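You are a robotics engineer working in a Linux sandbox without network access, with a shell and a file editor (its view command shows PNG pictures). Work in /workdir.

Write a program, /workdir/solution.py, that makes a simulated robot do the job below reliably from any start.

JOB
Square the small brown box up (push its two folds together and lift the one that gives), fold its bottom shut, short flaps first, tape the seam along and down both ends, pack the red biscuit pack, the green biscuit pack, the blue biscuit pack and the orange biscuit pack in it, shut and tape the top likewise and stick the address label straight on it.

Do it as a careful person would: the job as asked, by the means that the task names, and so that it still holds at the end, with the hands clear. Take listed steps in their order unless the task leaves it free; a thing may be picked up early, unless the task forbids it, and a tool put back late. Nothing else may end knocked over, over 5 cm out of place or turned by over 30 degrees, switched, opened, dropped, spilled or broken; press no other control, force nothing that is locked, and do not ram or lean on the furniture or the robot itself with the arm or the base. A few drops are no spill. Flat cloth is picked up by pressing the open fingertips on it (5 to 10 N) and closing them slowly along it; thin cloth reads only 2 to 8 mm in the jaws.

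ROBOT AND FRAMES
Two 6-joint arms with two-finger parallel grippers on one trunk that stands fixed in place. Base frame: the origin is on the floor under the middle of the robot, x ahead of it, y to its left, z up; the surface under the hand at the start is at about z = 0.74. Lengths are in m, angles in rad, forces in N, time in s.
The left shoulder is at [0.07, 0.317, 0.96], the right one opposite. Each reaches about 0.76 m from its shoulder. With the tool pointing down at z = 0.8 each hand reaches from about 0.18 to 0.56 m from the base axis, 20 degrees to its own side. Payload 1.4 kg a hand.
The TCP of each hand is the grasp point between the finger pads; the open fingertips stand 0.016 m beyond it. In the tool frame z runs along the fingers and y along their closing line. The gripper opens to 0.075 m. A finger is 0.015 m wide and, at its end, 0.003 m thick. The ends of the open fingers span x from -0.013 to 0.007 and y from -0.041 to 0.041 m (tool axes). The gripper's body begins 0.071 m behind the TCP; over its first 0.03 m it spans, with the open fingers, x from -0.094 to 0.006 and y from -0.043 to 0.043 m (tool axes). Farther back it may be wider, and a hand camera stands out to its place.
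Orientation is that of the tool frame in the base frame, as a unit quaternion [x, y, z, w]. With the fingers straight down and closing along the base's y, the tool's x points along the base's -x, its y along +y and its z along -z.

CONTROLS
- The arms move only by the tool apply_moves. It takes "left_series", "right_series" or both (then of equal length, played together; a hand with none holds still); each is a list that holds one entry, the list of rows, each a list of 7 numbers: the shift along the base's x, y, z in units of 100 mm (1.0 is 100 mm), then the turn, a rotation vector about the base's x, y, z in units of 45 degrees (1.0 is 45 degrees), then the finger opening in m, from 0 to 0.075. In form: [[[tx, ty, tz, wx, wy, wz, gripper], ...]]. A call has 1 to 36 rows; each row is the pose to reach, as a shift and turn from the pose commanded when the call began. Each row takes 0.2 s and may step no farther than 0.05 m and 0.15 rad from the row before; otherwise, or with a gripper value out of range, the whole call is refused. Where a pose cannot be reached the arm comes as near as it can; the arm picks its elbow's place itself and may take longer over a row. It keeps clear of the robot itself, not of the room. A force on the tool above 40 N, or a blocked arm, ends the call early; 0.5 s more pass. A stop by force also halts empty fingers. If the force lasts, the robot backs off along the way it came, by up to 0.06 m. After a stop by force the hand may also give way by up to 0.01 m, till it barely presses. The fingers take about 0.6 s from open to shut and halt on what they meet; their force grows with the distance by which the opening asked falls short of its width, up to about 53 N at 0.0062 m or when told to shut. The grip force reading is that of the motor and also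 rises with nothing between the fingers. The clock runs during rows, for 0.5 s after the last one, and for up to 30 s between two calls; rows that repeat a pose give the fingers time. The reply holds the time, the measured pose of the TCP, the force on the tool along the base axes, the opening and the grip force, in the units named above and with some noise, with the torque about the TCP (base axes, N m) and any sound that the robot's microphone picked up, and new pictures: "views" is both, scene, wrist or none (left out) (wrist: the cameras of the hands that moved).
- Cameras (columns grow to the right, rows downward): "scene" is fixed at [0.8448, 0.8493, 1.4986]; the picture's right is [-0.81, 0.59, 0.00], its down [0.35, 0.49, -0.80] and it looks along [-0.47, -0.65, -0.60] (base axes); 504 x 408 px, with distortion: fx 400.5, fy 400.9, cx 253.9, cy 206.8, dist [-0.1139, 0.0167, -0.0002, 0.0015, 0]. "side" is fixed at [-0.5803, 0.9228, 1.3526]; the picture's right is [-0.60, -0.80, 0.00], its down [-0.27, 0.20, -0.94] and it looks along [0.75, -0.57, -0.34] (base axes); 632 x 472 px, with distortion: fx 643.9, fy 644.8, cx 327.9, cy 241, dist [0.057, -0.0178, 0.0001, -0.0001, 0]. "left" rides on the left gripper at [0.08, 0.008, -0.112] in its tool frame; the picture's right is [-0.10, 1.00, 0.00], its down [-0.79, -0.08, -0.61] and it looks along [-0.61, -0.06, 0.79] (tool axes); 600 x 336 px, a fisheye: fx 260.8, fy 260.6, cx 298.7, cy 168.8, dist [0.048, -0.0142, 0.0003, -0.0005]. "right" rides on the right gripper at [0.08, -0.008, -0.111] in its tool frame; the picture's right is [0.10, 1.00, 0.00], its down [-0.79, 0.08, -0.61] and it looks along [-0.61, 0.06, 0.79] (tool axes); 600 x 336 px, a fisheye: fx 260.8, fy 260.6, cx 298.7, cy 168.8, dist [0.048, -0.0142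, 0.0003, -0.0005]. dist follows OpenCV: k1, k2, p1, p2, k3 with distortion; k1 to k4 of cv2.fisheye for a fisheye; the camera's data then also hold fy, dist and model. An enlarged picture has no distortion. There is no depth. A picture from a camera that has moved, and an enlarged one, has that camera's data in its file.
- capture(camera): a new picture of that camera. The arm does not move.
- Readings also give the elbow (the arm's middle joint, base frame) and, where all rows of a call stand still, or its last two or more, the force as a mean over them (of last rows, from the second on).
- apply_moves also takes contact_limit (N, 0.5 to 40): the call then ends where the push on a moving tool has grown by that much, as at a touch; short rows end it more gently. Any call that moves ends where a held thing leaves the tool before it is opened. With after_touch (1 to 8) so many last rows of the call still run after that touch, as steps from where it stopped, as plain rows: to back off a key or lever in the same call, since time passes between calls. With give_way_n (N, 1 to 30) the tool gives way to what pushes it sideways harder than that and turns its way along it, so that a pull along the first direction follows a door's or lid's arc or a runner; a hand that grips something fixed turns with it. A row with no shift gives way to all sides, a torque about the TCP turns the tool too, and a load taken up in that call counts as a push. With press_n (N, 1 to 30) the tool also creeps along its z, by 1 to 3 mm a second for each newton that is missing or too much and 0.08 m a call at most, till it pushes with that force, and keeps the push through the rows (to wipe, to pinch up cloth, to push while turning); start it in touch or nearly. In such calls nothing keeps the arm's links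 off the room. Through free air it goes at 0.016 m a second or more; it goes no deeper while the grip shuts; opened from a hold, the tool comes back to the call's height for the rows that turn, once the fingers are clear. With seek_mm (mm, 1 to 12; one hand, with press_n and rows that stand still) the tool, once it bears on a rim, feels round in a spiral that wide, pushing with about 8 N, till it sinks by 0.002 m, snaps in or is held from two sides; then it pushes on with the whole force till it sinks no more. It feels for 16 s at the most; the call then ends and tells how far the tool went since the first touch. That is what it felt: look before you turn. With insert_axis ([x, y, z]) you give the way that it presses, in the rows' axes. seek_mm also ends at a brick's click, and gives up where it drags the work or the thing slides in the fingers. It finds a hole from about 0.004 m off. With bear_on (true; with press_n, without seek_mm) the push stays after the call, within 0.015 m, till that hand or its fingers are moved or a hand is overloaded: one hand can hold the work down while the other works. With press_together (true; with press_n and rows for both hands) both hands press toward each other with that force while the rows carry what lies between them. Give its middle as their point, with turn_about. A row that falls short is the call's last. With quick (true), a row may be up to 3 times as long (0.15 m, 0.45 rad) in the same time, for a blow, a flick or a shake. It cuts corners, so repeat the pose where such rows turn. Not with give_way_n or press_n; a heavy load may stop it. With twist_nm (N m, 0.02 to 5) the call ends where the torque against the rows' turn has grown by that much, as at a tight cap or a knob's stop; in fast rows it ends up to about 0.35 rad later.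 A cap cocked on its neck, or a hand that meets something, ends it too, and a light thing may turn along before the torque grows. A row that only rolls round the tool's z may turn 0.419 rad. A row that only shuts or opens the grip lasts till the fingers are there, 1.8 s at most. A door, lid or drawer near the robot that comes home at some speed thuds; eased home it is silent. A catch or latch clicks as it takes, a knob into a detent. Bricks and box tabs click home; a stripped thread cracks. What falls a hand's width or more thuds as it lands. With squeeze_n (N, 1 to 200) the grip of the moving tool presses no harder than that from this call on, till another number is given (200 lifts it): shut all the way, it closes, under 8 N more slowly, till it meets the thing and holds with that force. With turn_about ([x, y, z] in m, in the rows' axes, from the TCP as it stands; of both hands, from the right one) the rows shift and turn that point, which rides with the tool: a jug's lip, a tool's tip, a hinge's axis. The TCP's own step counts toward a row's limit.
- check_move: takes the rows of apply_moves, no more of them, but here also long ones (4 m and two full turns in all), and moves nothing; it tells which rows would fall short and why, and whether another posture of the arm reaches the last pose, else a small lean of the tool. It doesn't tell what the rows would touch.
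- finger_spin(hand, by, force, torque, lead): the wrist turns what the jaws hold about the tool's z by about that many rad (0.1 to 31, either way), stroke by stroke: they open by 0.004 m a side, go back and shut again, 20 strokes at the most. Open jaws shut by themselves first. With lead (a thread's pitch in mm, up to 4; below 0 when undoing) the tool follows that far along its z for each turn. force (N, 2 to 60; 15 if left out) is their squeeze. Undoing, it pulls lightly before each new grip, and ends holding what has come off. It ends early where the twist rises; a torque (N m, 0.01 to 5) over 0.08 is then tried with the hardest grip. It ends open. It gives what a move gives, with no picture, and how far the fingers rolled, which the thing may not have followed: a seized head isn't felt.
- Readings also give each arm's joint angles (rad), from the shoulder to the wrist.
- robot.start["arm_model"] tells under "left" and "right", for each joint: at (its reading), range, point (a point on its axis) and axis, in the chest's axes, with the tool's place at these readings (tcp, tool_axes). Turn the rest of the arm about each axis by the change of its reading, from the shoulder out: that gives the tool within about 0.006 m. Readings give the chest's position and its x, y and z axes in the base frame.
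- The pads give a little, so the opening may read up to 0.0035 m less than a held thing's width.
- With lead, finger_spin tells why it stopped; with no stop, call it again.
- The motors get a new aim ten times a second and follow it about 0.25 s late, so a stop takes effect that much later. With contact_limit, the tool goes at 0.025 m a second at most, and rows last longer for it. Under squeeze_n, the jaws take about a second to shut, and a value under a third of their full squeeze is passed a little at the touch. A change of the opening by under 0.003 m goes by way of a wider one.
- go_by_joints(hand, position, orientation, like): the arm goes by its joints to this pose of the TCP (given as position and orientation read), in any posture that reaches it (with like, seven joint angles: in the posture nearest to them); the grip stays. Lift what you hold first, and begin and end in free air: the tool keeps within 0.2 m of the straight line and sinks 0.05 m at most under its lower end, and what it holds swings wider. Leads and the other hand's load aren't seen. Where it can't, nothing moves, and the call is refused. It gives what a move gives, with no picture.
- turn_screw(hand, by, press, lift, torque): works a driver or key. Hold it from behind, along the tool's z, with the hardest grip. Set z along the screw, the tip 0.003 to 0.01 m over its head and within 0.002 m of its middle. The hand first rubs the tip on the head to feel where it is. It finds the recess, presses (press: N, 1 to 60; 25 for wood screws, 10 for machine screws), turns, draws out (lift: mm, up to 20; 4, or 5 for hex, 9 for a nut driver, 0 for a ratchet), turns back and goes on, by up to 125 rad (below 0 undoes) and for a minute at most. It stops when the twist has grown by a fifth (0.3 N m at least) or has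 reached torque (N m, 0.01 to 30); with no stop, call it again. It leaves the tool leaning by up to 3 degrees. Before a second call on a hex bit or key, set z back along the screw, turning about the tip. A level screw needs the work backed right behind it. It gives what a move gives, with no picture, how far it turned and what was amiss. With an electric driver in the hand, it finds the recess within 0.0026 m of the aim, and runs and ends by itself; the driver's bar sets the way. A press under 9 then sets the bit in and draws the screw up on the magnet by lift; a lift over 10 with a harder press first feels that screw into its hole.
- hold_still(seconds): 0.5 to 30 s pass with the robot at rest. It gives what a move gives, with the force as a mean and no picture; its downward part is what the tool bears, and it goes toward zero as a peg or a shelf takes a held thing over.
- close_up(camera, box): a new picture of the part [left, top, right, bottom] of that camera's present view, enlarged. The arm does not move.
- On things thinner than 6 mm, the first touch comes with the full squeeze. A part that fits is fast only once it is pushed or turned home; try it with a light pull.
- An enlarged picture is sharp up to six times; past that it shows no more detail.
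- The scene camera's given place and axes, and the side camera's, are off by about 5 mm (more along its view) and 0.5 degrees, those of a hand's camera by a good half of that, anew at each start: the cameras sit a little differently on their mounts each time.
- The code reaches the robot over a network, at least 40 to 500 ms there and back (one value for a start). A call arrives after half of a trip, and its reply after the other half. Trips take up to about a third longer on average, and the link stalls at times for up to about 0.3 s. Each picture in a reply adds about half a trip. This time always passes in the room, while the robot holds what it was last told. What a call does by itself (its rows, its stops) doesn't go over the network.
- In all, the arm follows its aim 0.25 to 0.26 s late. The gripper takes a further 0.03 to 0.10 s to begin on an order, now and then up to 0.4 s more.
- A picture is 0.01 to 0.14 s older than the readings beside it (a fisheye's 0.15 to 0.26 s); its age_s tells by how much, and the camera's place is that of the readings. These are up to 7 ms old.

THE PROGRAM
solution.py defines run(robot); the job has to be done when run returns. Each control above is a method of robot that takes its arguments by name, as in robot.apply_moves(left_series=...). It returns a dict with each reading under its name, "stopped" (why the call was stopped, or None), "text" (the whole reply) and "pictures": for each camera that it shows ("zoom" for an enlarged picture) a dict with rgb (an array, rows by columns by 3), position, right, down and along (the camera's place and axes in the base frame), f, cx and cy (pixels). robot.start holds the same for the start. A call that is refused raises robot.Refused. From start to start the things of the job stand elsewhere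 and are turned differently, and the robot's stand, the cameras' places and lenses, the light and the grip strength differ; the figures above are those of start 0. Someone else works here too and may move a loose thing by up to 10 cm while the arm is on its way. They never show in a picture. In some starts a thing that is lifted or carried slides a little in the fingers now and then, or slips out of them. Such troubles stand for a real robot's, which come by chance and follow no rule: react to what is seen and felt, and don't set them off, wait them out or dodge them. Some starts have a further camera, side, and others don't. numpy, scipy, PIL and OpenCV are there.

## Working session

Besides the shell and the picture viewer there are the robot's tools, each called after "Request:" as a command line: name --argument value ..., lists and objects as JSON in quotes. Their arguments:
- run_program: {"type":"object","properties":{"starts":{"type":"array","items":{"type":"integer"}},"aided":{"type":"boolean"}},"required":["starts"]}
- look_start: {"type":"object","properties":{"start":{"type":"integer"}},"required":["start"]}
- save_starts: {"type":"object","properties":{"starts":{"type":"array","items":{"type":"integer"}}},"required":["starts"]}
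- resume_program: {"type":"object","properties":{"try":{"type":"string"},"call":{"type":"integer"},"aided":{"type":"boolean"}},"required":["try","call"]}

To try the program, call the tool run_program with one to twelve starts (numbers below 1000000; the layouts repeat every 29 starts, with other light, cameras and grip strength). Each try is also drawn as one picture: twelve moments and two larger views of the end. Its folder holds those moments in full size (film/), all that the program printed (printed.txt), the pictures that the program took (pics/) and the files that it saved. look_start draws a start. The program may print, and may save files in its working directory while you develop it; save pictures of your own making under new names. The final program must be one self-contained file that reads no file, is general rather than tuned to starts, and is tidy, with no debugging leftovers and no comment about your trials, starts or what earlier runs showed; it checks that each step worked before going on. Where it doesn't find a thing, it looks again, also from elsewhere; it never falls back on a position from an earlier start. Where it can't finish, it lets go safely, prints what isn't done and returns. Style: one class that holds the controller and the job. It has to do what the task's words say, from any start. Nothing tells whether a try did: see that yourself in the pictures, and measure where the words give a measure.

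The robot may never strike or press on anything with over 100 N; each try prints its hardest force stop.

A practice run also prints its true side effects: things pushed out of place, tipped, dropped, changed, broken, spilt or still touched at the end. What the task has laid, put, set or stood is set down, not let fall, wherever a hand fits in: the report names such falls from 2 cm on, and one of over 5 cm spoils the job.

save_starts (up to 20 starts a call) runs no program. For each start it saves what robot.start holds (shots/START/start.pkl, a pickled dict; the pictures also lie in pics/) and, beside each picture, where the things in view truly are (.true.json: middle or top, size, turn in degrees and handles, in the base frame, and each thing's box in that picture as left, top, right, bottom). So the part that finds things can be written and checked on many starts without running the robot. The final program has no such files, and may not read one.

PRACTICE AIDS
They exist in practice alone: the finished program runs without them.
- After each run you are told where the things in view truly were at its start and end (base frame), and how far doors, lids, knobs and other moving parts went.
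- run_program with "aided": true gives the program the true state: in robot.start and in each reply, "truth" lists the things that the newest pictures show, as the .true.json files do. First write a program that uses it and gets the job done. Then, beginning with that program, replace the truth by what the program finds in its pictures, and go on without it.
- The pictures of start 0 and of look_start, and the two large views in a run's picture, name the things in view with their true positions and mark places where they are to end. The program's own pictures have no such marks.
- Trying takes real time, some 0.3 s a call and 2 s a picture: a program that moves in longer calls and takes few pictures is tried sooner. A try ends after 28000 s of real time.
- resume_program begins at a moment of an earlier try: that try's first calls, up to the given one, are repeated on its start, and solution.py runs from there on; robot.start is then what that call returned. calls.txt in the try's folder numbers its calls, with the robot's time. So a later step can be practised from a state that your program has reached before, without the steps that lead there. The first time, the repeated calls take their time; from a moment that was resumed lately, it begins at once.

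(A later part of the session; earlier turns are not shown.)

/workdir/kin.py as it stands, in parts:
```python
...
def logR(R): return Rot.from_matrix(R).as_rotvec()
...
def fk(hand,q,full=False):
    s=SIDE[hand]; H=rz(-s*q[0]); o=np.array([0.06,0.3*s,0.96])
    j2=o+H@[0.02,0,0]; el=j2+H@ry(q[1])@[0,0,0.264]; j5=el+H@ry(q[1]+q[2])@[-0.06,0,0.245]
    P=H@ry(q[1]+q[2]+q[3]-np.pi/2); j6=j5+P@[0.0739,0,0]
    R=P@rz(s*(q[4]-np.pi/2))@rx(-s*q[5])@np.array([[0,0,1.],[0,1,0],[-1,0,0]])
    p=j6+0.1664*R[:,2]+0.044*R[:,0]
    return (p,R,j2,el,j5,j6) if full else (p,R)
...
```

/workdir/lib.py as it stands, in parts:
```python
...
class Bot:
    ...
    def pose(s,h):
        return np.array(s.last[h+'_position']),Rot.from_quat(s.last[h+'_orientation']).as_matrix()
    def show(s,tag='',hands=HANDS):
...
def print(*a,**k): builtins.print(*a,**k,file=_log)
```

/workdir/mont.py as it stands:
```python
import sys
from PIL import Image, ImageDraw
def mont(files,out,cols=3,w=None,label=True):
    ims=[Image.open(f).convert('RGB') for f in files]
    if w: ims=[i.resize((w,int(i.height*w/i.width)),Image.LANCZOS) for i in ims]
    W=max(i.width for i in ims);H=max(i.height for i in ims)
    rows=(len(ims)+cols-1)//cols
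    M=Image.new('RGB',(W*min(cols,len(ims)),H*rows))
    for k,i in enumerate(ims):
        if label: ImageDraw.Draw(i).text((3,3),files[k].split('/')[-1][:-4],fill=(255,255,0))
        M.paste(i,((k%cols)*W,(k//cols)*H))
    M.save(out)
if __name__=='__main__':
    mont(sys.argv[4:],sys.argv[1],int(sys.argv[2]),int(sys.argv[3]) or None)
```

Request:
run_program --starts '[1,3]' --aided true

```text
start 1: the program ran to its end; ended at 101 s after 59 calls; force stops 0; side effects: none; picture: runs/006_start1/film.png
truly, at the start (base frame, m): small brown box middle [0.444, 0.055, 0.742], turned -90.0 degrees; red biscuit pack middle [0.437, 0.325, 0.767], turned 93.0 degrees; small brown box inside top [0.402, 0.055, 0.818], turned -90.0 degrees; green biscuit pack middle [0.532, 0.337, 0.767], turned 96.0 degrees; blue biscuit pack middle [0.418, 0.467, 0.767], turned 99.0 degrees; orange biscuit pack middle [0.513, 0.48, 0.767], turned 102.0 degrees; address label middle [0.5, -0.485, 0.823], turned -90.0 degrees; small brown box back bottom flap middle [0.358, -0.095, 0.751], turned to 0.0 degrees (shut 90.0, open 0.0); small brown box right bottom flap middle [0.362, -0.13, 0.744], turned to -0.0 degrees (shut 90.0, open 0.0); small brown box front bottom flap middle [0.358, 0.055, 0.742], turned to 0.0 degrees (shut 90.0, open 0.0); small brown box left bottom flap middle [0.362, 0.09, 0.748], turned to 0.0 degrees (shut 90.0, open 0.0); small brown box back wall middle [0.445, -0.095, 0.751], turned to 178.0 degrees (shut 90.0, open 0.0); small brown box left wall middle [0.444, 0.09, 0.748], turned to 2.0 degrees (shut 90.0, open 0.0); small brown box back top flap middle [0.531, -0.095, 0.751], turned to 0.0 degrees (shut 90.0, open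 0.0); small brown box front top flap middle [0.531, 0.055, 0.742], turned to 0.0 degrees (shut 90.0, open 0.0); small brown box left top flap middle [0.527, 0.09, 0.748], turned to 0.0 degrees (shut 90.0, open 0.0)
truly, at the end (base frame, m): small brown box middle [0.444, 0.055, 0.742], turned -90.0 degrees; red biscuit pack middle [0.437, 0.325, 0.767], turned 93.0 degrees; small brown box inside top [0.402, 0.055, 0.818], turned -90.0 degrees; green biscuit pack middle [0.532, 0.337, 0.767], turned 96.0 degrees; blue biscuit pack middle [0.418, 0.467, 0.767], turned 99.0 degrees; orange biscuit pack middle [0.513, 0.48, 0.767], turned 102.0 degrees; address label middle [0.5, -0.485, 0.823], turned -90.0 degrees; tape board middle [0.455, -0.405, 0.744], turned -90.0 degrees; red tape gun middle [0.454, -0.323, 0.777], turned 5.0 degrees; label feeder middle [0.526, -0.485, 0.785], turned -90.0 degrees; pack board middle [0.475, 0.402, 0.744], turned 8.0 degrees; small brown box right bottom flap middle [0.362, -0.13, 0.744], turned to -0.0 degrees (shut 90.0, open 0.0); small brown box back bottom flap middle [0.358, -0.095, 0.751], turned to 0.0 degrees (shut 90.0, open 0.0); small brown box back wall middle [0.445, -0.095, 0.751], turned to 178.0 degrees (shut 90.0, open 0.0); small brown box back top flap middle [0.531, -0.095, 0.751], turned to 0.0 degrees (shut 90.0, open 0.0)
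truly, parts that move: small brown box back bottom flap turns from 90 (shut) to 0 (open) degrees: 0 at the start, 0 to 0 on the way, 0 at the end; small brown box right bottom flap turns from 90 (shut) to 0 (open) degrees: -0 at the start, -0 to -0 on the way, -0 at the end; small brown box front bottom flap turns from 90 (shut) to 0 (open) degrees: 0 at the start, 0 to 0 on the way, 0 at the end; small brown box left bottom flap turns from 90 (shut) to 0 (open) degrees: 0 at the start, 0 to 0 on the way, 0 at the end; small brown box back wall turns from 90 (shut) to 0 (open) degrees: 178 at the start, 178 to 178 on the way, 178 at the end; small brown box left wall turns from 90 (shut) to 0 (open) degrees: 2 at the start, 2 to 2 on the way, 2 at the end; small brown box back top flap turns from 90 (shut) to 0 (open) degrees: 0 at the start, 0 to 0 on the way, 0 at the end; small brown box front top flap turns from 90 (shut) to 0 (open) degrees: 0 at the start, 0 to 0 on the way, 0 at the end

start 3: the program ran to its end; ended at 103 s after 59 calls; force stops 0; side effects: none; picture: runs/006_start3/film.png
truly, at the start (base frame, m): small brown box middle [0.419, 0.136, 0.742], turned -91.0 degrees; red biscuit pack middle [0.389, 0.399, 0.767], turned 106.0 degrees; small brown box inside top [0.376, 0.136, 0.818], turned -91.0 degrees; green biscuit pack middle [0.478, 0.433, 0.767], turned 109.0 degrees; blue biscuit pack middle [0.338, 0.533, 0.767], turned 112.0 degrees; orange biscuit pack middle [0.427, 0.567, 0.767], turned 115.0 degrees; address label middle [0.5, -0.435, 0.823], turned -90.0 degrees; small brown box back bottom flap middle [0.331, -0.014, 0.751], turned to 0.0 degrees (shut 90.0, open 0.0); small brown box front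 bottom flap middle [0.332, 0.136, 0.742], turned to 0.1 degrees (shut 90.0, open 0.0); small brown box left bottom flap middle [0.336, 0.171, 0.748], turned to 0.0 degrees (shut 90.0, open 0.0); small brown box back wall middle [0.417, -0.014, 0.751], turned to 178.0 degrees (shut 90.0, open 0.0); small brown box left wall middle [0.419, 0.171, 0.748], turned to 2.0 degrees (shut 90.0, open 0.0); small brown box back top flap middle [0.504, -0.015, 0.751], turned to 0.0 degrees (shut 90.0, open 0.0); small brown box front top flap middle [0.505, 0.135, 0.742], turned to 0.1 degrees (shut 90.0, open 0.0); small brown box left top flap middle [0.501, 0.17, 0.748], turned to 0.0 degrees (shut 90.0, open 0.0); pack board middle [0.408, 0.483, 0.744], turned 21.0 degrees
truly, at the end (base frame, m): small brown box middle [0.419, 0.136, 0.742], turned -91.0 degrees; red biscuit pack middle [0.389, 0.399, 0.767], turned 106.0 degrees; small brown box inside top [0.376, 0.136, 0.818], turned -91.0 degrees; green biscuit pack middle [0.478, 0.433, 0.767], turned 109.0 degrees; blue biscuit pack middle [0.338, 0.533, 0.767], turned 112.0 degrees; orange biscuit pack middle [0.427, 0.567, 0.767], turned 115.0 degrees; address label middle [0.5, -0.435, 0.823], turned -90.0 degrees; tape board middle [0.455, -0.355, 0.744], turned -90.0 degrees; pack board middle [0.408, 0.483, 0.744], turned 21.0 degrees; red tape gun middle [0.454, -0.273, 0.777], turned 5.0 degrees; label feeder middle [0.526, -0.435, 0.785], turned -90.0 degrees; small brown box left bottom flap middle [0.336, 0.171, 0.748], turned to 0.0 degrees (shut 90.0, open 0.0); small brown box right bottom flap middle [0.334, -0.049, 0.744], turned to -0.0 degrees (shut 90.0, open 0.0); small brown box right wall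 middle [0.417, -0.05, 0.744], turned to 2.0 degrees (shut 90.0, open 0.0); small brown box back bottom flap middle [0.331, -0.014, 0.751], turned to 0.0 degrees (shut 90.0, open 0.0); small brown box front bottom flap middle [0.332, 0.136, 0.742], turned to 0.1 degrees (shut 90.0, open 0.0)
truly, parts that move: small brown box back bottom flap turns from 90 (shut) to 0 (open) degrees: 0 at the start, 0 to 0 on the way, 0 at the end; small brown box front bottom flap turns from 90 (shut) to 0 (open) degrees: 0.1 at the start, 0.1 to 0.1 on the way, 0.1 at the end; small brown box left bottom flap turns from 90 (shut) to 0 (open) degrees: 0 at the start, 0 to 0 on the way, 0 at the end; small brown box back wall turns from 90 (shut) to 0 (open) degrees: 178 at the start, 178 to 178 on the way, 178 at the end; small brown box left wall turns from 90 (shut) to 0 (open) degrees: 2 at the start, 2 to 2 on the way, 2 at the end; small brown box back top flap turns from 90 (shut) to 0 (open) degrees: 0 at the start, 0 to 0 on the way, 0 at the end; small brown box front top flap turns from 90 (shut) to 0 (open) degrees: 0.1 at the start, 0.1 to 0.1 on the way, 0.1 at the end; small brown box left top flap turns from 90 (shut) to 0 (open) degrees: 0 at the start, 0 to 0 on the way, 0 at the end
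```

```bash
cd /workdir; ls runs; cat >> kin.py <<'E'
def jac(hand,q):
    p,R=fk(hand,q);J=np.zeros((6,6))
    for i in range(6):
        d=np.array(q,float);d[i]+=1e-6;p2,R2=fk(hand,d);J[:3,i]=(p2-p)/1e-6;J[3:,i]=logR(R2@R.T)/1e-6
    return J
E
python3 - <<'E'
from kin import *
import json,glob
np.set_printoptions(precision=3,suppress=True,linewidth=200)
for f in sorted(glob.glob('runs/*/joints.jsonl')):
  rows=[json.loads(l) for l in open(f)]
  for h in ('left','right'):
    r=[x for x in rows if x['h']==h and not x['odd']]
    if len(r)<5: continue
    dq=np.array([np.array(x['q'])-x['qc'] for x in r]);tau=np.array([jac(h,x['q']).T@np.r_[x['F'],x['T']] for x in r])
    print(f,h,len(r))
    for j in range(6):
        k=np.polyfit(dq[:,j],tau[:,j],1);print('  j',j,'K,off',k,'res',np.std(np.polyval(k,dq[:,j])-tau[:,j]).round(3),'dq deg',np.percentile(dq[:,j],[0,25,50,75,100])/D)
E
```

```text
002_start0
003_start8
004_start8
005_start1
006_start1
006_start3
runs/005_start1/joints.jsonl right 12
  j 0 K,off [47.241 -0.104] res 0.265 dq deg [-1.464 -0.391 -0.344  0.256  0.503]
  j 1 K,off [14.15   0.597] res 1.28 dq deg [-2.032 -1.253 -1.098  1.357  1.546]
  j 2 K,off [118.566  -0.088] res 1.088 dq deg [-0.974  0.816  1.     1.137  1.28 ]
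  j 3 K,off [10.416  0.974] res 1.448 dq deg [-1.051 -0.85  -0.666  0.356  2.448]
  j 4 K,off [12.331  0.025] res 0.181 dq deg [-0.69   0.067  0.441  0.864  3.769]
  j 5 K,off [3.988 0.148] res 0.25 dq deg [-0.812 -0.748 -0.557  0.265  2.564]
runs/006_start1/joints.jsonl left 15
  j 0 K,off [53.973 -0.105] res 0.437 dq deg [-0.442 -0.04   0.08   0.166  0.337]
  j 1 K,off [-25.484   0.601] res 0.55 dq deg [-1.834 -1.431 -0.652  1.24   1.817]
  j 2 K,off [92.627 -0.239] res 1.338 dq deg [-1.021  0.158  0.892  1.904  2.496]
  j 3 K,off [-49.326  -0.301] res 1.52 dq deg [-2.645 -1.819 -1.476 -0.806 -0.246]
  j 4 K,off [3.114 0.031] res 0.2 dq deg [-1.509 -0.33  -0.089  0.156  1.029]
  j 5 K,off [ 5.528 -0.149] res 0.284 dq deg [-1.018  0.201  0.481  1.621  2.706]
runs/006_start1/joints.jsonl right 16
  j 0 K,off [27.259 -0.042] res 0.3 dq deg [-0.532 -0.261  0.159  0.248  0.43 ]
  j 1 K,off [-36.095   0.31 ] res 0.608 dq deg [-1.621 -1.227 -1.045  1.059  1.495]
  j 2 K,off [132.376   0.049] res 0.789 dq deg [-1.039 -0.816  0.867  1.188  1.782]
  j 3 K,off [-109.197    0.555] res 1.237 dq deg [-0.948 -0.662 -0.398  0.672  1.155]
  j 4 K,off [-3.651  0.038] res 0.135 dq deg [-0.918 -0.665  0.33   0.686  0.752]
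  j 5 K,off [10.325 -0.086] res 0.258 dq deg [-0.998 -0.801  0.037  0.91   2.755]
runs/006_start3/joints.jsonl left 15
  j 0 K,off [33.78   0.017] res 0.427 dq deg [-0.499 -0.23  -0.065  0.127  0.396]
  j 1 K,off [-15.705   0.723] res 0.72 dq deg [-1.571 -1.19  -0.881  1.27   2.046]
  j 2 K,off [84.368  0.514] res 1.158 dq deg [-1.078 -0.631  0.597  1.154  2.375]
  j 3 K,off [-64.215   0.085] res 1.115 dq deg [-2.089 -1.393 -0.273 -0.066  0.678]
  j 4 K,off [5.498 0.028] res 0.193 dq deg [-1.222 -0.612 -0.376  0.13   0.742]
  j 5 K,off [10.801 -0.037] res 0.241 dq deg [-1.19  -0.822 -0.661  0.443  1.274]
runs/006_start3/joints.jsonl right 16
  j 0 K,off [60.837 -0.028] res 0.417 dq deg [-0.614 -0.392  0.239  0.367  0.602]
  j 1 K,off [-34.739   0.443] res 0.573 dq deg [-1.681 -1.301 -1.049  1.27   1.782]
  j 2 K,off [132.782   0.131] res 0.908 dq deg [-1.23  -0.909  0.972  1.162  1.47 ]
  j 3 K,off [-105.747    0.238] res 1.426 dq deg [-1.266 -0.781 -0.492  0.454  1.002]
  j 4 K,off [-12.111   0.038] res 0.203 dq deg [-0.654 -0.543  0.4    0.583  0.928]
  j 5 K,off [12.32  -0.094] res 0.244 dq deg [-0.914 -0.776 -0.     0.773  2.24 ]
```

```bash
cd /workdir; python3 - <<'E'
from kin import *
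import json,glob
np.set_printoptions(precision=3,suppress=True,linewidth=200)
for f in sorted(glob.glob('runs/006*/joints.jsonl')):
  rows=[json.loads(l) for l in open(f)]
  for h in ('left','right'):
    r=[x for x in rows if x['h']==h and not x['odd']]
    print(f,h)
    for mode in ('full','pinv','first3'):
        A=[];y=[];A2=[];y2=[]
        for x in r:
            J=jac(h,x['q']);dq=np.array(x['q'])-x['qc']
            if mode=='full': M=np.linalg.inv(J.T)
            elif mode=='pinv': M=np.linalg.pinv(J[:3].T)
            else: M=np.c_[np.linalg.inv(J[:3,:3].T),np.zeros((3,3))]
            A.append(np.c_[M[:3]*dq,M[:3]]);y.append(x['F'])
            if mode=='full':A2.append(np.c_[M[3:]*dq,M[3:]]);y2.append(x['T'])
        A=np.vstack(A);y=np.concatenate(y);k=np.linalg.lstsq(A,y,rcond=None)[0];print('  ',mode,k,np.std(A@k-y),np.std(y))
        if A2:
            A=np.vstack(A2);y=np.concatenate(y2);k=np.linalg.lstsq(A,y,rcond=None)[0];print('   T',mode,k,np.std(A@k-y),np.std(y))
E
```

```text
runs/006_start1/joints.jsonl left
   full [156.806  48.037  16.077   2.097  19.998 -21.039   0.822  -1.915  -1.728  -1.869  -0.148  -0.56 ] 1.6820381395046207 4.583911748013944
   T full [-14.979  -0.417   0.601   1.848   2.563   3.737   0.079  -0.108  -0.178  -0.066  -0.035  -0.044] 0.04135108493234448 0.06601309260337473
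   pinv [ 16.984  35.437 179.187  88.444  13.009 153.568  -0.358   1.924  -3.351   4.775  -0.412  -2.497] 2.405311254535779 4.583911748013944
   first3 [50.174 13.234 50.278  0.    -0.     0.    -0.129  0.779  0.594  0.     0.     0.   ] 2.8429507347352163 4.583911748013944
runs/006_start1/joints.jsonl right
   full [33.67  46.713 35.609  2.842 20.464 -3.73   0.665 -0.165 -0.253 -0.195  0.501 -0.77 ] 0.9825303897286259 4.6831363948806315
   T full [-15.477  -0.404  -0.365   3.68    4.7     2.359  -0.211  -0.049  -0.04   -0.01    0.094  -0.024] 0.0314513525160186 0.06360686545753795
   pinv [ 41.573  33.016 242.549  67.32  -16.146 -39.02    0.127   2.543  -3.376   4.059  -0.037  -2.085] 1.6449407233735127 4.6831363948806315
   first3 [21.783 -0.973 89.852  0.     0.     0.    -0.101  0.469  0.512  0.     0.     0.   ] 2.2876994695817525 4.6831363948806315
runs/006_start3/joints.jsonl left
   full [-3.8   39.575 16.63   2.905  1.273 13.329 -4.247 -0.227  0.133 -0.175  1.309  4.023] 1.7445072916263786 4.250275227108574
   T full [-5.304 -0.753  1.206  0.522  5.362  4.468  0.139 -0.048 -0.057 -0.023 -0.055  0.021] 0.03626885078164049 0.06845598748263167
   pinv [ 33.015  28.223 147.579  27.368   3.806 110.33    0.089   1.706  -1.352   2.609   0.364   0.503] 2.1595917005591807 4.250275227108574
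   first3 [44.108 14.683 47.673  0.    -0.     0.    -0.005  0.665  0.869  0.     0.     0.   ] 2.4600799327487604 4.250275227108574
runs/006_start3/joints.jsonl right
   full [60.323 43.359 32.679  9.513 23.313 -9.129  0.633 -0.56  -0.602 -0.554 -0.515 -0.513] 1.0350297696818722 4.845859755588613
   T full [-2.952 -0.117  0.396  3.334  3.856  2.717 -0.219 -0.074 -0.06   0.002  0.093 -0.02 ] 0.022705319650581476 0.05985768712816537
   pinv [ 73.566  21.562 236.294  77.885  12.548  97.756   1.304   2.202  -2.78    3.641   2.245  -3.527] 1.7707994143753765 4.845859755588613
   first3 [57.105  0.061 88.662 -0.     0.     0.    -0.095  0.559  0.583  0.     0.     0.   ] 2.507096573900119 4.845859755588613
```

```bash
cd /workdir; cat > vis.py <<'E'
import numpy as np, cv2, json
from PIL import Image
from kin import *
def project(c,P):
    X=(np.asarray(P,float)-c['position'])@np.array([c['right'],c['down'],c['along']]).T
    m=c.get('model');fy=c.get('fy',c['f'])
    if m=='fisheye':
        r=np.hypot(X[...,0],X[...,1])+1e-12;t=np.arctan2(r,X[...,2]);k=c['dist']
        d=t*(1+k[0]*t**2+k[1]*t**4+k[2]*t**6+k[3]*t**8)/r;x,y=X[...,0]*d,X[...,1]*d
    else:
        x,y=X[...,0]/X[...,2],X[...,1]/X[...,2]
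        if m=='radial':
            k=c['dist'];r2=x*x+y*y;d=1+k[0]*r2+k[1]*r2**2+k[4]*r2**3
            x,y=x*d+2*k[2]*x*y+k[3]*(r2+2*x*x),y*d+k[2]*(r2+2*y*y)+2*k[3]*x*y
    return np.stack([c['f']*x+c['cx'],fy*y+c['cy']],-1)
def ray(c,uv):
    uv=np.asarray(uv,float);x=np.stack([(uv[...,0]-c['cx'])/c['f'],(uv[...,1]-c['cy'])/c.get('fy',c['f'])],-1);m=c.get('model')
    if m=='fisheye':
        d=np.linalg.norm(x,axis=-1)+1e-12;t=d.copy();k=c['dist']
        for i in range(8):t=d/(1+k[0]*t**2+k[1]*t**4+k[2]*t**6+k[3]*t**8)
        X=np.concatenate([x*(np.sin(t)/d)[...,None],np.cos(t)[...,None]],-1)
    else:
        if m=='radial': x=cv2.undistortPoints(x.reshape(-1,1,2),np.eye(3),np.array(c['dist'],float)).reshape(x.shape)
        X=np.concatenate([x,np.ones_like(x[...,:1])],-1);X/=np.linalg.norm(X,axis=-1,keepdims=True)
    return X@np.array([c['right'],c['down'],c['along']])
def onz(c,uv,z):
    r=ray(c,uv);return c['position']+r*((z-c['position'][2])/r[...,2])[...,None]
def load(f):
    c=json.load(open(f[:-4]+'.json'))
    for k in('position','right','down','along'):c[k]=np.array(c[k])
    c['rgb']=np.array(Image.open(f).convert('RGB'));return c
def ortho(c,x0,x1,y0,y1,z,res=0.001,grid=0):
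    xs=np.arange(x1,x0,-res);ys=np.arange(y1,y0,-res)
    P=np.stack([*np.meshgrid(xs,ys,indexing='ij'),np.full((len(xs),len(ys)),z)],-1)
    u=project(c,P).astype(np.float32);o=cv2.remap(c['rgb'],u[...,0],u[...,1],cv2.INTER_CUBIC)
    if grid:
        for g in np.arange(np.ceil(x0/grid)*grid,x1,grid):
            i=int(round((x1-g)/res));cv2.line(o,(0,i),(12,i),(255,255,0),1);cv2.putText(o,f'{g:.2f}',(14,i+4),0,0.35,(255,255,0))
        for g in np.arange(np.ceil(y0/grid)*grid,y1,grid):
            i=int(round((y1-g)/res));cv2.line(o,(i,0),(i,12),(255,255,0),1);cv2.putText(o,f'{g:.2f}',(i-14,24),0,0.35,(255,255,0))
    return o
E
python3 - <<'E'
from vis import *
c=load('runs/002_start0/pics/005_zoom.png')
a=ortho(c,0.25,0.68,-0.02,0.30,0.752,0.0006,0.05)
c=load('runs/004_start8/pics/001_zoom.png')
b=ortho(c,0.47,0.47+0.215,-0.35,-0.19,0.806,0.0003,0.02)
Image.fromarray(np.hstack([a[:716],b[:716]])).save('pics/a.png')
E
python3 mont.py pics/b.png 4 400 $(ls runs/006_start1/pics/*_left.png | sed -n 2,9p) $(ls runs/006_start1/pics/*_right.png | sed -n 2,9p)
```

```text
(no output)
```

View /workdir/pics/a.png

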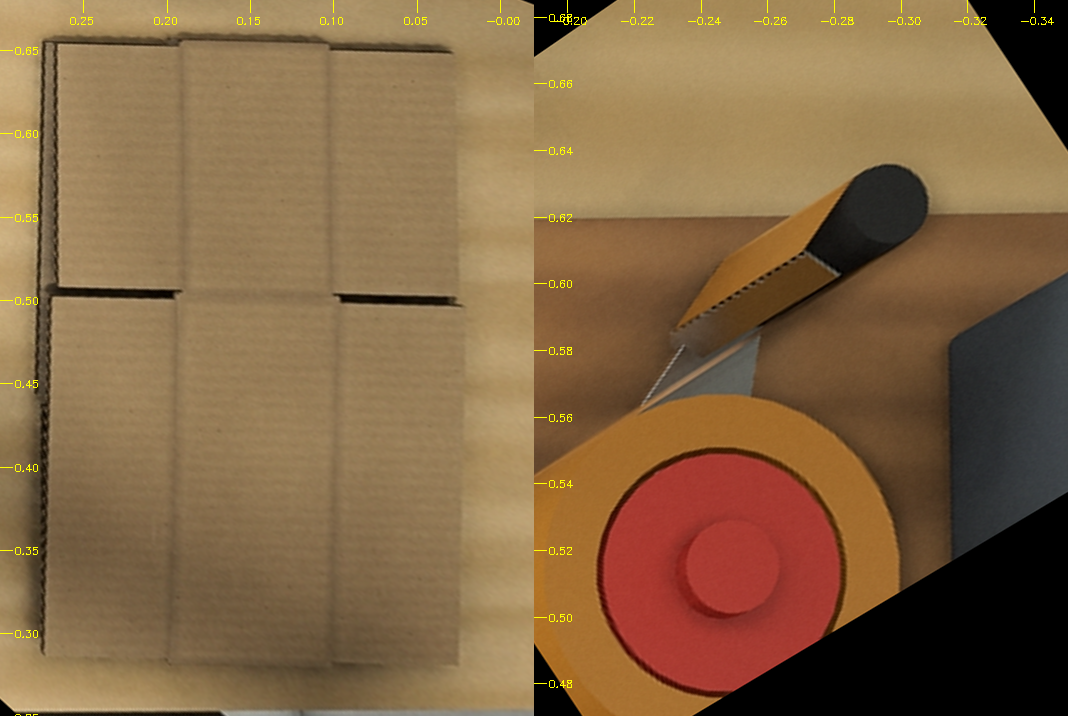

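View /workdir/pics/b.png

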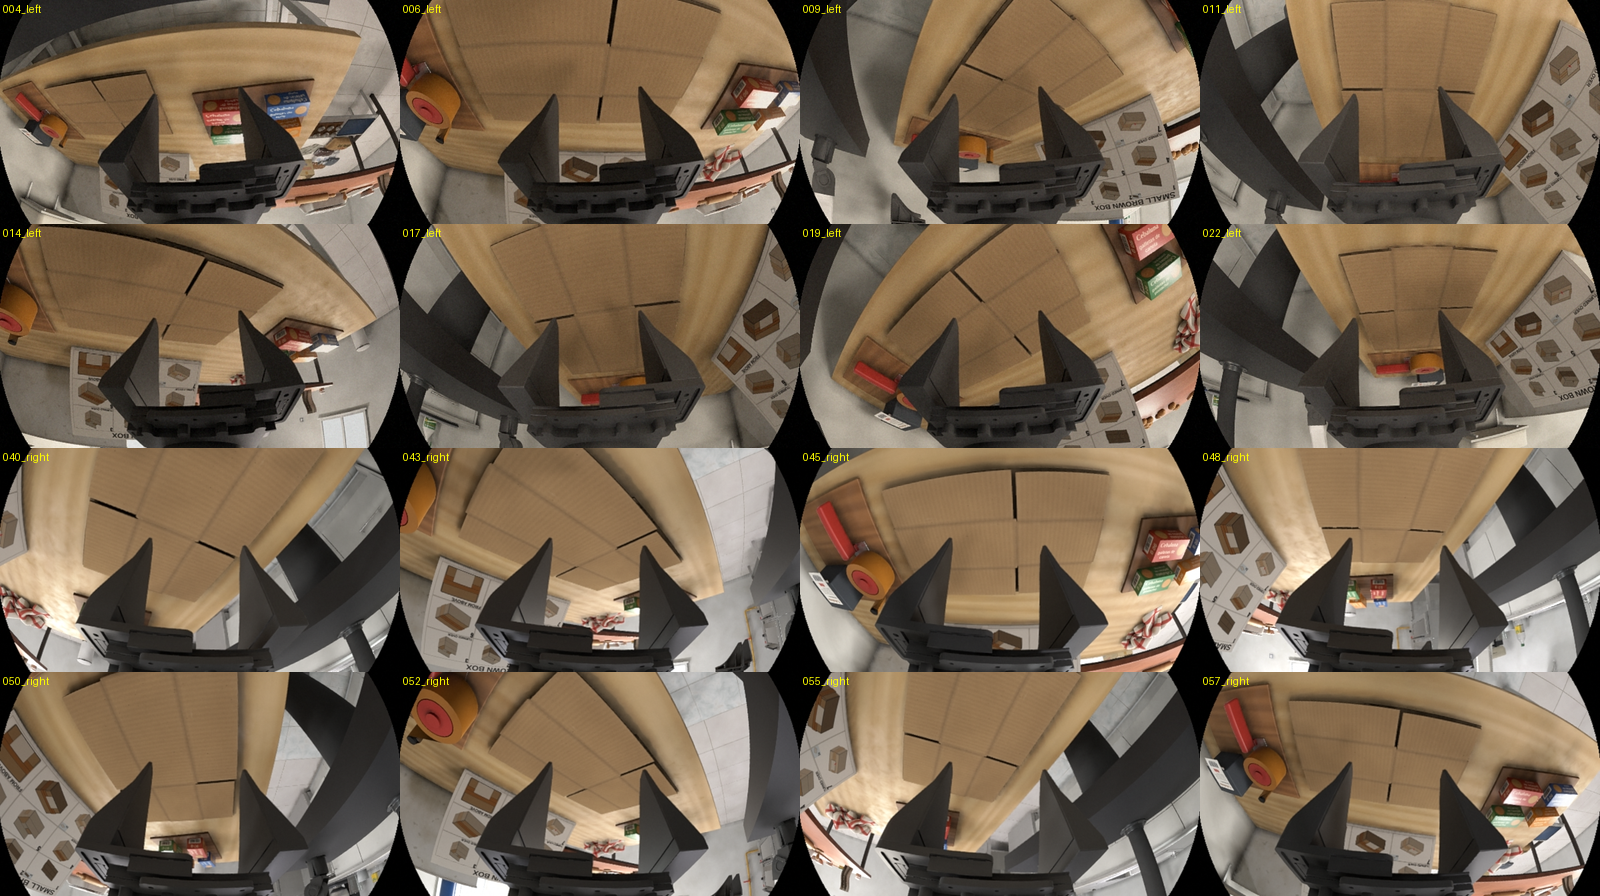

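```bash
cd /workdir; cat > cal0.py <<'E'
from vis import *
import glob,itertools,sys,pickle
from scipy.optimize import least_squares
np.set_printoptions(precision=1,suppress=True,linewidth=200)
S=np.array(list(itertools.product([-.5,.5],repeat=3)))
def cuboids(truth):
    out=[]
    for t in truth:
        if 'box' not in t: continue
        if 'size' in t and 'centre' in t and 'gun' not in t['name'] and 'leaflet' not in t['name'] and 'feeder' not in t['name']:
            out.append((t['name'],np.array(t['centre'])+(S*t['size'])@rz(t['yaw']*D).T,t['box']))
        elif 'flap' in t['name'] and abs(t['now'])<1:
            ax=np.array(t['axis']);ax/=np.linalg.norm(ax);v=np.array(t['centre'])-t['pivot'];v-=ax*(v@ax);v/=np.linalg.norm(v)
            L=0.216 if ('front' in t['name'] or 'back' in t['name']) else 0.146
            out.append((t['name'],np.array(t['centre'])+(S*[L,0.075,0.0035])@np.array([ax,v,np.cross(ax,v)]),t['box']))
    return out
def moved(c,x):
    R=rv(x[3:]);return dict(c,position=c['position']+x[:3],**{k:R@c[k] for k in('right','down','along')})
def fit(c,truth):
    C=cuboids(truth)
    def res(x):
        k=moved(c,x);r=[]
        for n,P,b in C:
            u=project(k,P);r.append(np.r_[u.min(0),u.max(0)]-b)
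        return np.concatenate(r)
    o=least_squares(res,np.zeros(6),loss='soft_l1',f_scale=1,x_scale=[.01]*3+[.02]*3)
    return o.x,np.median(abs(o.fun)),len(C)
if __name__=='__main__':
  data=[]
  for run in sys.argv[1:]:
    P=[json.loads(l) for l in open(run+'/poses.jsonl')]
    files={h:[f for f in sorted(glob.glob(run+f'/pics/*_{h}.png')) if '000_' not in f] for h in SIDE}
    for p in P:
        c=load(files[p['h']].pop(0));x,e,n=fit(c,p['truth'])
        R=Rot.from_quat(p['o']).as_matrix();t=np.array(p['p']);dt=x[:3]+(rv(x[3:])-np.eye(3))@(t-c['position'])
        q=np.delete(p['q'],2);H=rz(-SIDE[p['h']]*q[0])
        print(p['h'][0],n,round(e,1),'dTCP(arm frame)',H.T@dt*1000,'rot arm',H.T@x[3:]/D,'rot tool',R.T@x[3:]/D,'q',q/D)
        data.append((run,p['h'],q,dt,x[3:],e))
  pickle.dump(data,open('cal0.pkl','wb'))
E
python3 cal0.py runs/006_start1 runs/006_start3
```

```text
Traceback (most recent call last):
  File "/workdir/cal0.py", line 34, in <module>
    c=load(files[p['h']].pop(0));x,e,n=fit(c,p['truth'])
                                       ~~~^^^^^^^^^^^^^^
  File "/workdir/cal0.py", line 26, in fit
    o=least_squares(res,np.zeros(6),loss='soft_l1',f_scale=1,x_scale=[.01]*3+[.02]*3)
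  File "/workdir/cal0.py", line 25, in res
    return np.concatenate(r)
           ~~~~~~~~~~~~~~^^^
ValueError: need at least one array to concatenate
```

```bash
cd /workdir; head -1 runs/006_start1/poses.jsonl | cut -c1-900; ls runs/006_start1/pics | head -20
```

```text
{"h": "left", "p": [0.231, 0.2964, 0.9302], "o": [0.014, 0.99, -0.053, 0.126], "q": [-0.079, -0.456, 0.0, 2.361, 0.993, 1.443, -0.093], "truth": [{"name": "small brown box", "centre": [0.444, 0.055, 0.742], "size": [0.22, 0.096, 0.004], "yaw": -90.0, "tilt": 0, "foot_top_z": [0.74, 0.743]}, {"name": "red biscuit pack", "centre": [0.437, 0.325, 0.767], "size": [0.098, 0.05, 0.038], "yaw": 93.0, "tilt": 0, "foot_top_z": [0.748, 0.786]}, {"name": "small brown box inside", "top": [0.402, 0.055, 0.818], "size": [0.208, 0.138], "yaw": -90.0}, {"name": "green biscuit pack", "centre": [0.532, 0.337, 0.767], "size": [0.098, 0.05, 0.038], "yaw": 96.0, "tilt": 0, "foot_top_z": [0.748, 0.786]}, {"name": "blue biscuit pack", "centre": [0.418, 0.467, 0.767], "size": [0.098, 0.05, 0.038], "yaw": 99.0, "tilt": 0, "foot_top_z": [0.748, 0.786]}, {"name": "orange biscuit pack", "centre": [0.513, 0.48, 0.76
000_left.json
000_left.png
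000_right.json
000_right.png
000_scene.json
000_scene.png
000_side.json
000_side.png
004_left.json
004_left.png
006_left.json
006_left.png
009_left.json
009_left.png
011_left.json
011_left.png
014_left.json
014_left.png
017_left.json
017_left.png
```

```bash
cd /workdir; cat > cal0.py <<'E'
from vis import *
import glob,itertools,sys,pickle
from scipy.optimize import least_squares
from scipy.ndimage import map_coordinates
np.set_printoptions(precision=1,suppress=True,linewidth=200)
def rect(c,yaw,L,W,z):
    P=np.array([[L,W,0],[-L,W,0],[-L,-W,0],[L,-W,0]])/2@rz(yaw).T+[c[0],c[1],z]
    return [(P[i],P[(i+1)%4]) for i in range(4)]
def model(T):
    S=[];t=T['small brown box'];yaw=t['yaw']*D
    if 'small brown box back wall' in T:
        v=np.array(T['small brown box back wall']['pivot'])-t['centre'];yaw=np.arctan2(v[1],v[0])
    o=np.array([*t['centre'][:2],0]);z=0.7525
    def seg(a,b): S.append(tuple(o+rz(yaw)@[*p,z] for p in(a,b)))
    for s in(1,-1):
        seg((0.259,s*.123),(0.043,s*.123));seg((0.037,s*.119),(-0.108,s*.119))
        for k in range(2):seg((0.043,s*.123),(0.043,s*.048));seg((0.038,s*.119),(0.038,s*.048))
    seg((0.26,.123),(0.26,-.123));seg((-.11,.119),(-.11,-.119))
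    for n,t in T.items():
        if 'pack' in n or 'board' in n or 'label' in n and 'feeder' not in n: S+=rect(t['centre'],t['yaw']*D,*t['size'][:2],t['foot_top_z'][1])
    P=[];V=[]
    for a,b in S:
        n=max(2,int(np.linalg.norm(b-a)/0.008));P+=[a+(b-a)*f for f in(np.arange(n)+.5)/n];V+=[(b-a)/np.linalg.norm(b-a)]*n
    return np.array(P),np.array(V)
def edges(c):
    I=cv2.GaussianBlur(np.log(c['rgb'].astype(np.float32)+20),(0,0),0.9)
    gx=cv2.Sobel(I,cv2.CV_32F,1,0)/8;gy=cv2.Sobel(I,cv2.CV_32F,0,1)/8
    E=np.array([np.linalg.norm(gx*np.cos(a)+gy*np.sin(a),axis=2) for a in np.arange(8)*np.pi/8])
    E=np.maximum(E-0.6*np.roll(E,4,0),0);E=E/(E+0.04)
    return E
def fit(c,T,mask):
    P,V=model(T);E=edges(c)*mask;H,W=mask.shape;rng=np.random.default_rng(0)
    piv=c['position']+0.14*c['along']
    def tf(x,P):
        R=Rot.from_rotvec(x[:,3:]).as_matrix();return np.einsum('nji,nkj->nki',R,P[None]-piv-x[:,None,:3])+piv
    u=project(c,P);ok=(u[:,0]>-30)&(u[:,0]<W+30)&(u[:,1]>-30)&(u[:,1]<H+30);P,V=P[ok],V[ok]
    d=project(c,P+1e-3*V)-project(c,P);k=np.round((np.arctan2(d[:,1],d[:,0])+np.pi/2)/(np.pi/8)).astype(int)%8
    mu=np.zeros(6);C=np.diag([.008]*3+[3.5*D]*3)**2
    for it,s in enumerate([5,4,3,3,2,2,1.5,1.5,1,1,1,.7,.7,.7,.7]):
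        B=np.array([cv2.GaussianBlur(e,(0,0),s)-0.7*cv2.GaussianBlur(e,(0,0),s*4)*mask for e in E]);x=rng.multivariate_normal(mu,C,1500 if it<3 else 500)
        u=project(c,tf(x,P));sc=map_coordinates(B,[np.broadcast_to(k,u.shape[:2]),u[...,1],u[...,0]],order=1).sum(1)
        e=x[np.argsort(-sc)[:30]];mu=e.mean(0);C=np.cov(e.T)*1.3+0.1*C
    im=c['rgb'].copy()
    for p in project(c,tf(mu[None],P))[0]:cv2.circle(im,tuple(np.round(p).astype(int)),1,(0,255,255),-1)
    return mu,piv,sc.max(),im
if __name__=='__main__':
  data=[];ims=[]
  for run in sys.argv[1:]:
    P=[json.loads(l) for l in open(run+'/poses.jsonl')];T={}
    for p in P:T.update({t['name']:t for t in p['truth']})
    files={h:[f for f in sorted(glob.glob(run+f'/pics/*_{h}.png')) if '000_' not in f] for h in SIDE}
    masks={h:cv2.erode((np.max([load(f)['rgb'][...,0] for f in files[h]],0)>120).astype(np.uint8),np.ones((7,7))).astype(np.float32) for h in SIDE}
    for p in P:
        c=load(files[p['h']].pop(0));x,piv,e,im=fit(c,T,masks[p['h']]);ims.append(cv2.resize(im,(400,224)))
        R=Rot.from_quat(p['o']).as_matrix();t=np.array(p['p']);dt=x[:3]+(rv(x[3:])-np.eye(3))@(t-piv)
        q=np.delete(p['q'],2);H=rz(-SIDE[p['h']]*q[0])
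        print(p['h'][0],round(e),'dTCP(arm)',H.T@dt*1000,'rot arm',H.T@x[3:]/D,'rot tool',R.T@x[3:]/D,'q',(q/D).round().astype(int))
        data.append((run,p['h'],q,dt,x[3:],e))
  pickle.dump(data,open('cal0.pkl','wb'))
  Image.fromarray(np.vstack([np.hstack(ims[i:i+4]) for i in range(0,16,4)])).save('pics/a.png')
E
time python3 cal0.py runs/006_start1 runs/006_start3
```

```text
l 162 dTCP(arm) [-9.1  6.1  8.2] rot arm [0.6 2.  0.3] rot tool [-0.5  2.  -0.4] q [ -5 -26 135  57  83  -5]
l 145 dTCP(arm) [-5.7  1.2  9.8] rot arm [0.8 1.3 1. ] rot tool [-1.7  0.2 -0.7] q [41 43 72 56 99 51]
l 91 dTCP(arm) [-9.2 10.   9. ] rot arm [0.6 2.1 1.4] rot tool [-0.6  2.1 -1.4] q [ 34   9 123  24  79 -15]
l 48 dTCP(arm) [-0.9 11.  11. ] rot arm [-0.3  1.9  0. ] rot tool [ 1.6  1.  -0.2] q [ 32  34  80  61  85 -50]
l 133 dTCP(arm) [-4.1 -1.5  8.9] rot arm [1.  1.  0.7] rot tool [-1.3 -0.9 -0.1] q [ 55  31  92  54 114  83]
l 55 dTCP(arm) [-6.7  8.5  5.5] rot arm [0.  0.  2.1] rot tool [-0.6  0.  -2. ] q [ 27  40  78  56  74 -69]
l 136 dTCP(arm) [-4.9  5.9  9.6] rot arm [0.9 1.5 0.9] rot tool [-1.1  1.4 -0.8] q [38 33 81 62 91  6]
l 100 dTCP(arm) [-0.6  9.3  4.9] rot arm [0.5 2.2 1.2] rot tool [ 1.2  1.1 -1.9] q [ 13  16 107  47  63 -73]
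l 93 dTCP(arm) [-4.5 12.6  2. ] rot arm [-0.7  1.   1.2] rot tool [ 0.7 -0.1 -1.5] q [ 23  11 106  51  72 -60]
l 142 dTCP(arm) [-5.6  0.6  9.7] rot arm [0.8 1.4 0.9] rot tool [-1.8  0.1 -0.5] q [ 40  39  80  54 100  57]
l 161 dTCP(arm) [-7.5 -2.3  5.8] rot arm [0.9 1.2 0.7] rot tool [-1.7 -0.2  0.2] q [ 56  37  89  42 118  59]
l 162 dTCP(arm) [-4.7  2.5 10.9] rot arm [1.3 1.2 1. ] rot tool [-1.8  0.2 -0.9] q [41 46 67 64 92 37]
l 67 dTCP(arm) [-7.  11.3  4.2] rot arm [-0.2  0.7  1.5] rot tool [ 0.2  0.1 -1.7] q [ 22  31  83  58  71 -62]
l 183 dTCP(arm) [-6.3 -0.   8.5] rot arm [0.9 1.2 0.7] rot tool [-1.6 -0.2 -0.1] q [ 54  37  78  56 109  60]
r 51 dTCP(arm) [ -4.2 -12.9 -20.3] rot arm [3.1 3.4 2.9] rot tool [-4.5 -1.8 -2.5] q [ 41  46  65  67  86 -70]
r 88 dTCP(arm) [ -2.4  -9.2 -16.6] rot arm [0.2 3.9 3.5] rot tool [-2.1  4.1 -2.6] q [ 34   9 126  18  83  -5]
r 161 dTCP(arm) [ -5.5 -15.   -7.3] rot arm [0.8 4.9 2.7] rot tool [ 3.4  3.4 -2.9] q [43 42 65 71 93 56]
r 116 dTCP(arm) [ -1.6  -0.3 -10.4] rot arm [0.4 4.1 2.5] rot tool [-4.7  1.  -0.5] q [ 20  36  76  64  65 -71]
r 92 dTCP(arm) [ -5.3  -7.8 -14.6] rot arm [1.  3.6 3. ] rot tool [-3.9  1.8 -2.2] q [ 30  17 104  47  82 -43]
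r 92 dTCP(arm) [ -1.5 -10.4 -16. ] rot arm [-0.2  4.3  3.5] rot tool [-1.8  4.1 -3.2] q [ 35  -3 129  29  89  -7]
r 78 dTCP(arm) [ -9.6  -4.6 -16.6] rot arm [1.6 3.1 2.3] rot tool [-3.8 -0.8 -1.6] q [ 31  32  71  72  80 -75]
r 183 dTCP(arm) [ -8.9 -15.2  -8.9] rot arm [0.6 5.3 2.7] rot tool [ 3.3  3.6 -3.4] q [54 35 67 73 99 53]
r 77 dTCP(arm) [ -4.9 -10.6 -13.8] rot arm [0.2 5.1 2.9] rot tool [-2.1  5.  -2.3] q [ 40  22 107  31  86 -11]
r 148 dTCP(arm) [ -8.8 -18.5 -12.6] rot arm [0.1 6.4 2.4] rot tool [ 3.7  2.4 -5.2] q [ 58  23 110  30 120  67]
r 109 dTCP(arm) [ -2.6 -10.2 -11.4] rot arm [0.1 5.  2.8] rot tool [-0.3  4.8 -3.2] q [39 24 93 48 96  6]
r 104 dTCP(arm) [ -3.4  -4.  -13.7] rot arm [0.4 4.1 2.7] rot tool [-3.8  2.3 -2. ] q [ 30  13  98  59  82 -47]
r 92 dTCP(arm) [-10.7 -19.9  -9.8] rot arm [1.4 4.9 3.7] rot tool [-1.4  4.7 -3.9] q [ 50  11 116  30 103  17]
r 145 dTCP(arm) [ -5.4 -12.   -7.7] rot arm [0.5 4.5 3.1] rot tool [ 3.4  2.7 -3.3] q [42 51 47 79 94 60]
l 167 dTCP(arm) [ 0.1  7.6 -2.9] rot arm [ 2.3  1.  -0.6] rot tool [-1.9  1.3  1. ] q [ -7 -26 135  58  83  -6]
l 92 dTCP(arm) [-7.8  6.9 -3.1] rot arm [ 3.8  1.6 -1.4] rot tool [-3.2 -1.9  2.2] q [41 43 72 56 99 50]
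l 84 dTCP(arm) [-0.2 11.  -4.5] rot arm [ 3.5  1.5 -0.2] rot tool [-2.5  2.6  1.3] q [ 34   9 123  25  79 -16]
l 48 dTCP(arm) [-0.2  7.2 -7.5] rot arm [ 1.6 -0.5 -1. ] rot tool [-1.2  0.9  1.2] q [ 32  35  79  62  85 -51]
l 147 dTCP(arm) [-6.9  8.7  0.6] rot arm [ 3.2  2.2 -1.5] rot tool [-1.8 -2.9  2.4] q [ 55  30  92  54 113  82]
l 59 dTCP(arm) [ -7.9  -1.5 -18.7] rot arm [ 1.6 -7.7  3.3] rot tool [-8.4 -1.  -1. ] q [ 27  40  78  57  75 -70]
l 101 dTCP(arm) [ 0.1 12.6 -0.7] rot arm [ 3.2  1.8 -1.5] rot tool [-3.2  1.5  1.7] q [38 33 80 64 91  5]
l 87 dTCP(arm) [ 3.2  2.8 -4.5] rot arm [ 2.6  1.1 -0.6] rot tool [0.7 2.7 0.5] q [ 13  16 107  47  64 -74]
l 83 dTCP(arm) [ 1.8  7.1 -8.3] rot arm [ 2.1  0.3 -0.8] rot tool [-0.4  2.   1.1] q [ 23  11 106  52  73 -60]
l 124 dTCP(arm) [-8.8  6.2 -0.9] rot arm [ 3.5  1.4 -1.7] rot tool [-2.7 -2.1  2.3] q [ 40  39  79  54 100  56]
l 112 dTCP(arm) [-6.7 10.9 -3.2] rot arm [ 3.6  2.6 -1. ] rot tool [-3.1 -2.   2.7] q [ 56  37  89  42 117  58]
l 92 dTCP(arm) [-4.4  7.7 -0.6] rot arm [ 4.1  2.  -0.7] rot tool [-4.4 -0.9  1. ] q [41 46 66 65 92 36]
l 72 dTCP(arm) [ 3.9  5.2 -5.7] rot arm [ 2.7  1.1 -1.1] rot tool [0.2 2.9 1. ] q [ 22  32  82  60  71 -63]
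l 130 dTCP(arm) [-6.3 11.  -3.1] rot arm [ 3.5  2.4 -1.4] rot tool [-3.2 -1.9  2.6] q [ 54  37  79  56 109  59]
r 60 dTCP(arm) [ 14.7 -17.    4.7] rot arm [2.6 6.5 5.1] rot tool [-7.4 -0.4 -4.5] q [ 41  46  64  67  86 -70]
r 95 dTCP(arm) [-11.1  -9.9  -5. ] rot arm [2.1 0.7 4.4] rot tool [-3.9  0.6 -2.9] q [ 34  10 126  18  83  -6]
r 127 dTCP(arm) [-7.1 -9.2  7.9] rot arm [2.8 2.7 2.7] rot tool [ 0.4  3.8 -2.7] q [43 42 64 71 93 56]
r 113 dTCP(arm) [-4.6 -8.8  2.2] rot arm [3.2 0.2 2. ] rot tool [-1.9 -2.9 -1.5] q [ 20  36  75  64  65 -71]
r 96 dTCP(arm) [ -7.5 -15.8   1.5] rot arm [3.5 1.3 4.1] rot tool [-4.3 -1.7 -3.1] q [ 30  18 104  47  82 -43]
r 93 dTCP(arm) [-10.9  -7.2  -2. ] rot arm [1.1 1.7 3.6] rot tool [-2.7  1.4 -2.8] q [ 35  -3 129  28  89  -7]
r 77 dTCP(arm) [ -9.  -11.3  -5.9] rot arm [4.6 0.2 2.4] rot tool [-1.8 -4.5 -2. ] q [ 31  32  72  72  80 -75]
r 187 dTCP(arm) [-10.5  -5.5   4.1] rot arm [2.3 3.1 2.6] rot tool [ 0.6  3.7 -2.9] q [53 34 67 73 99 53]
r 71 dTCP(arm) [-12.1 -10.1  -1.8] rot arm [1.8 1.4 3.4] rot tool [-3.1  1.  -2.4] q [ 40  22 107  30  85 -11]
r 129 dTCP(arm) [-14.5  -3.9  -3.2] rot arm [1.8 4.6 2.8] rot tool [ 1.7  3.5 -4.2] q [ 58  23 110  30 120  68]
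r 137 dTCP(arm) [-9.7 -6.   1. ] rot arm [1.8 2.2 3.4] rot tool [-2.4  2.2 -3. ] q [39 24 93 48 96  6]
r 105 dTCP(arm) [-13.6  -3.6  -3.7] rot arm [ 1.9 -0.6  2.6] rot tool [-1.3 -1.9 -2.3] q [ 30  13  98  59  82 -48]
r 137 dTCP(arm) [-15.3  -8.9   2.1] rot arm [1.5 3.7 3.4] rot tool [-1.7  3.6 -3.3] q [ 50  12 116  30 103  16]
r 106 dTCP(arm) [-10.1  -5.2   9.3] rot arm [2.7 2.2 3.4] rot tool [ 0.2  3.5 -3.4] q [42 50 48 78 94 60]
real	1m41.893s
user	1m39.527s
sys	0m2.471s
```

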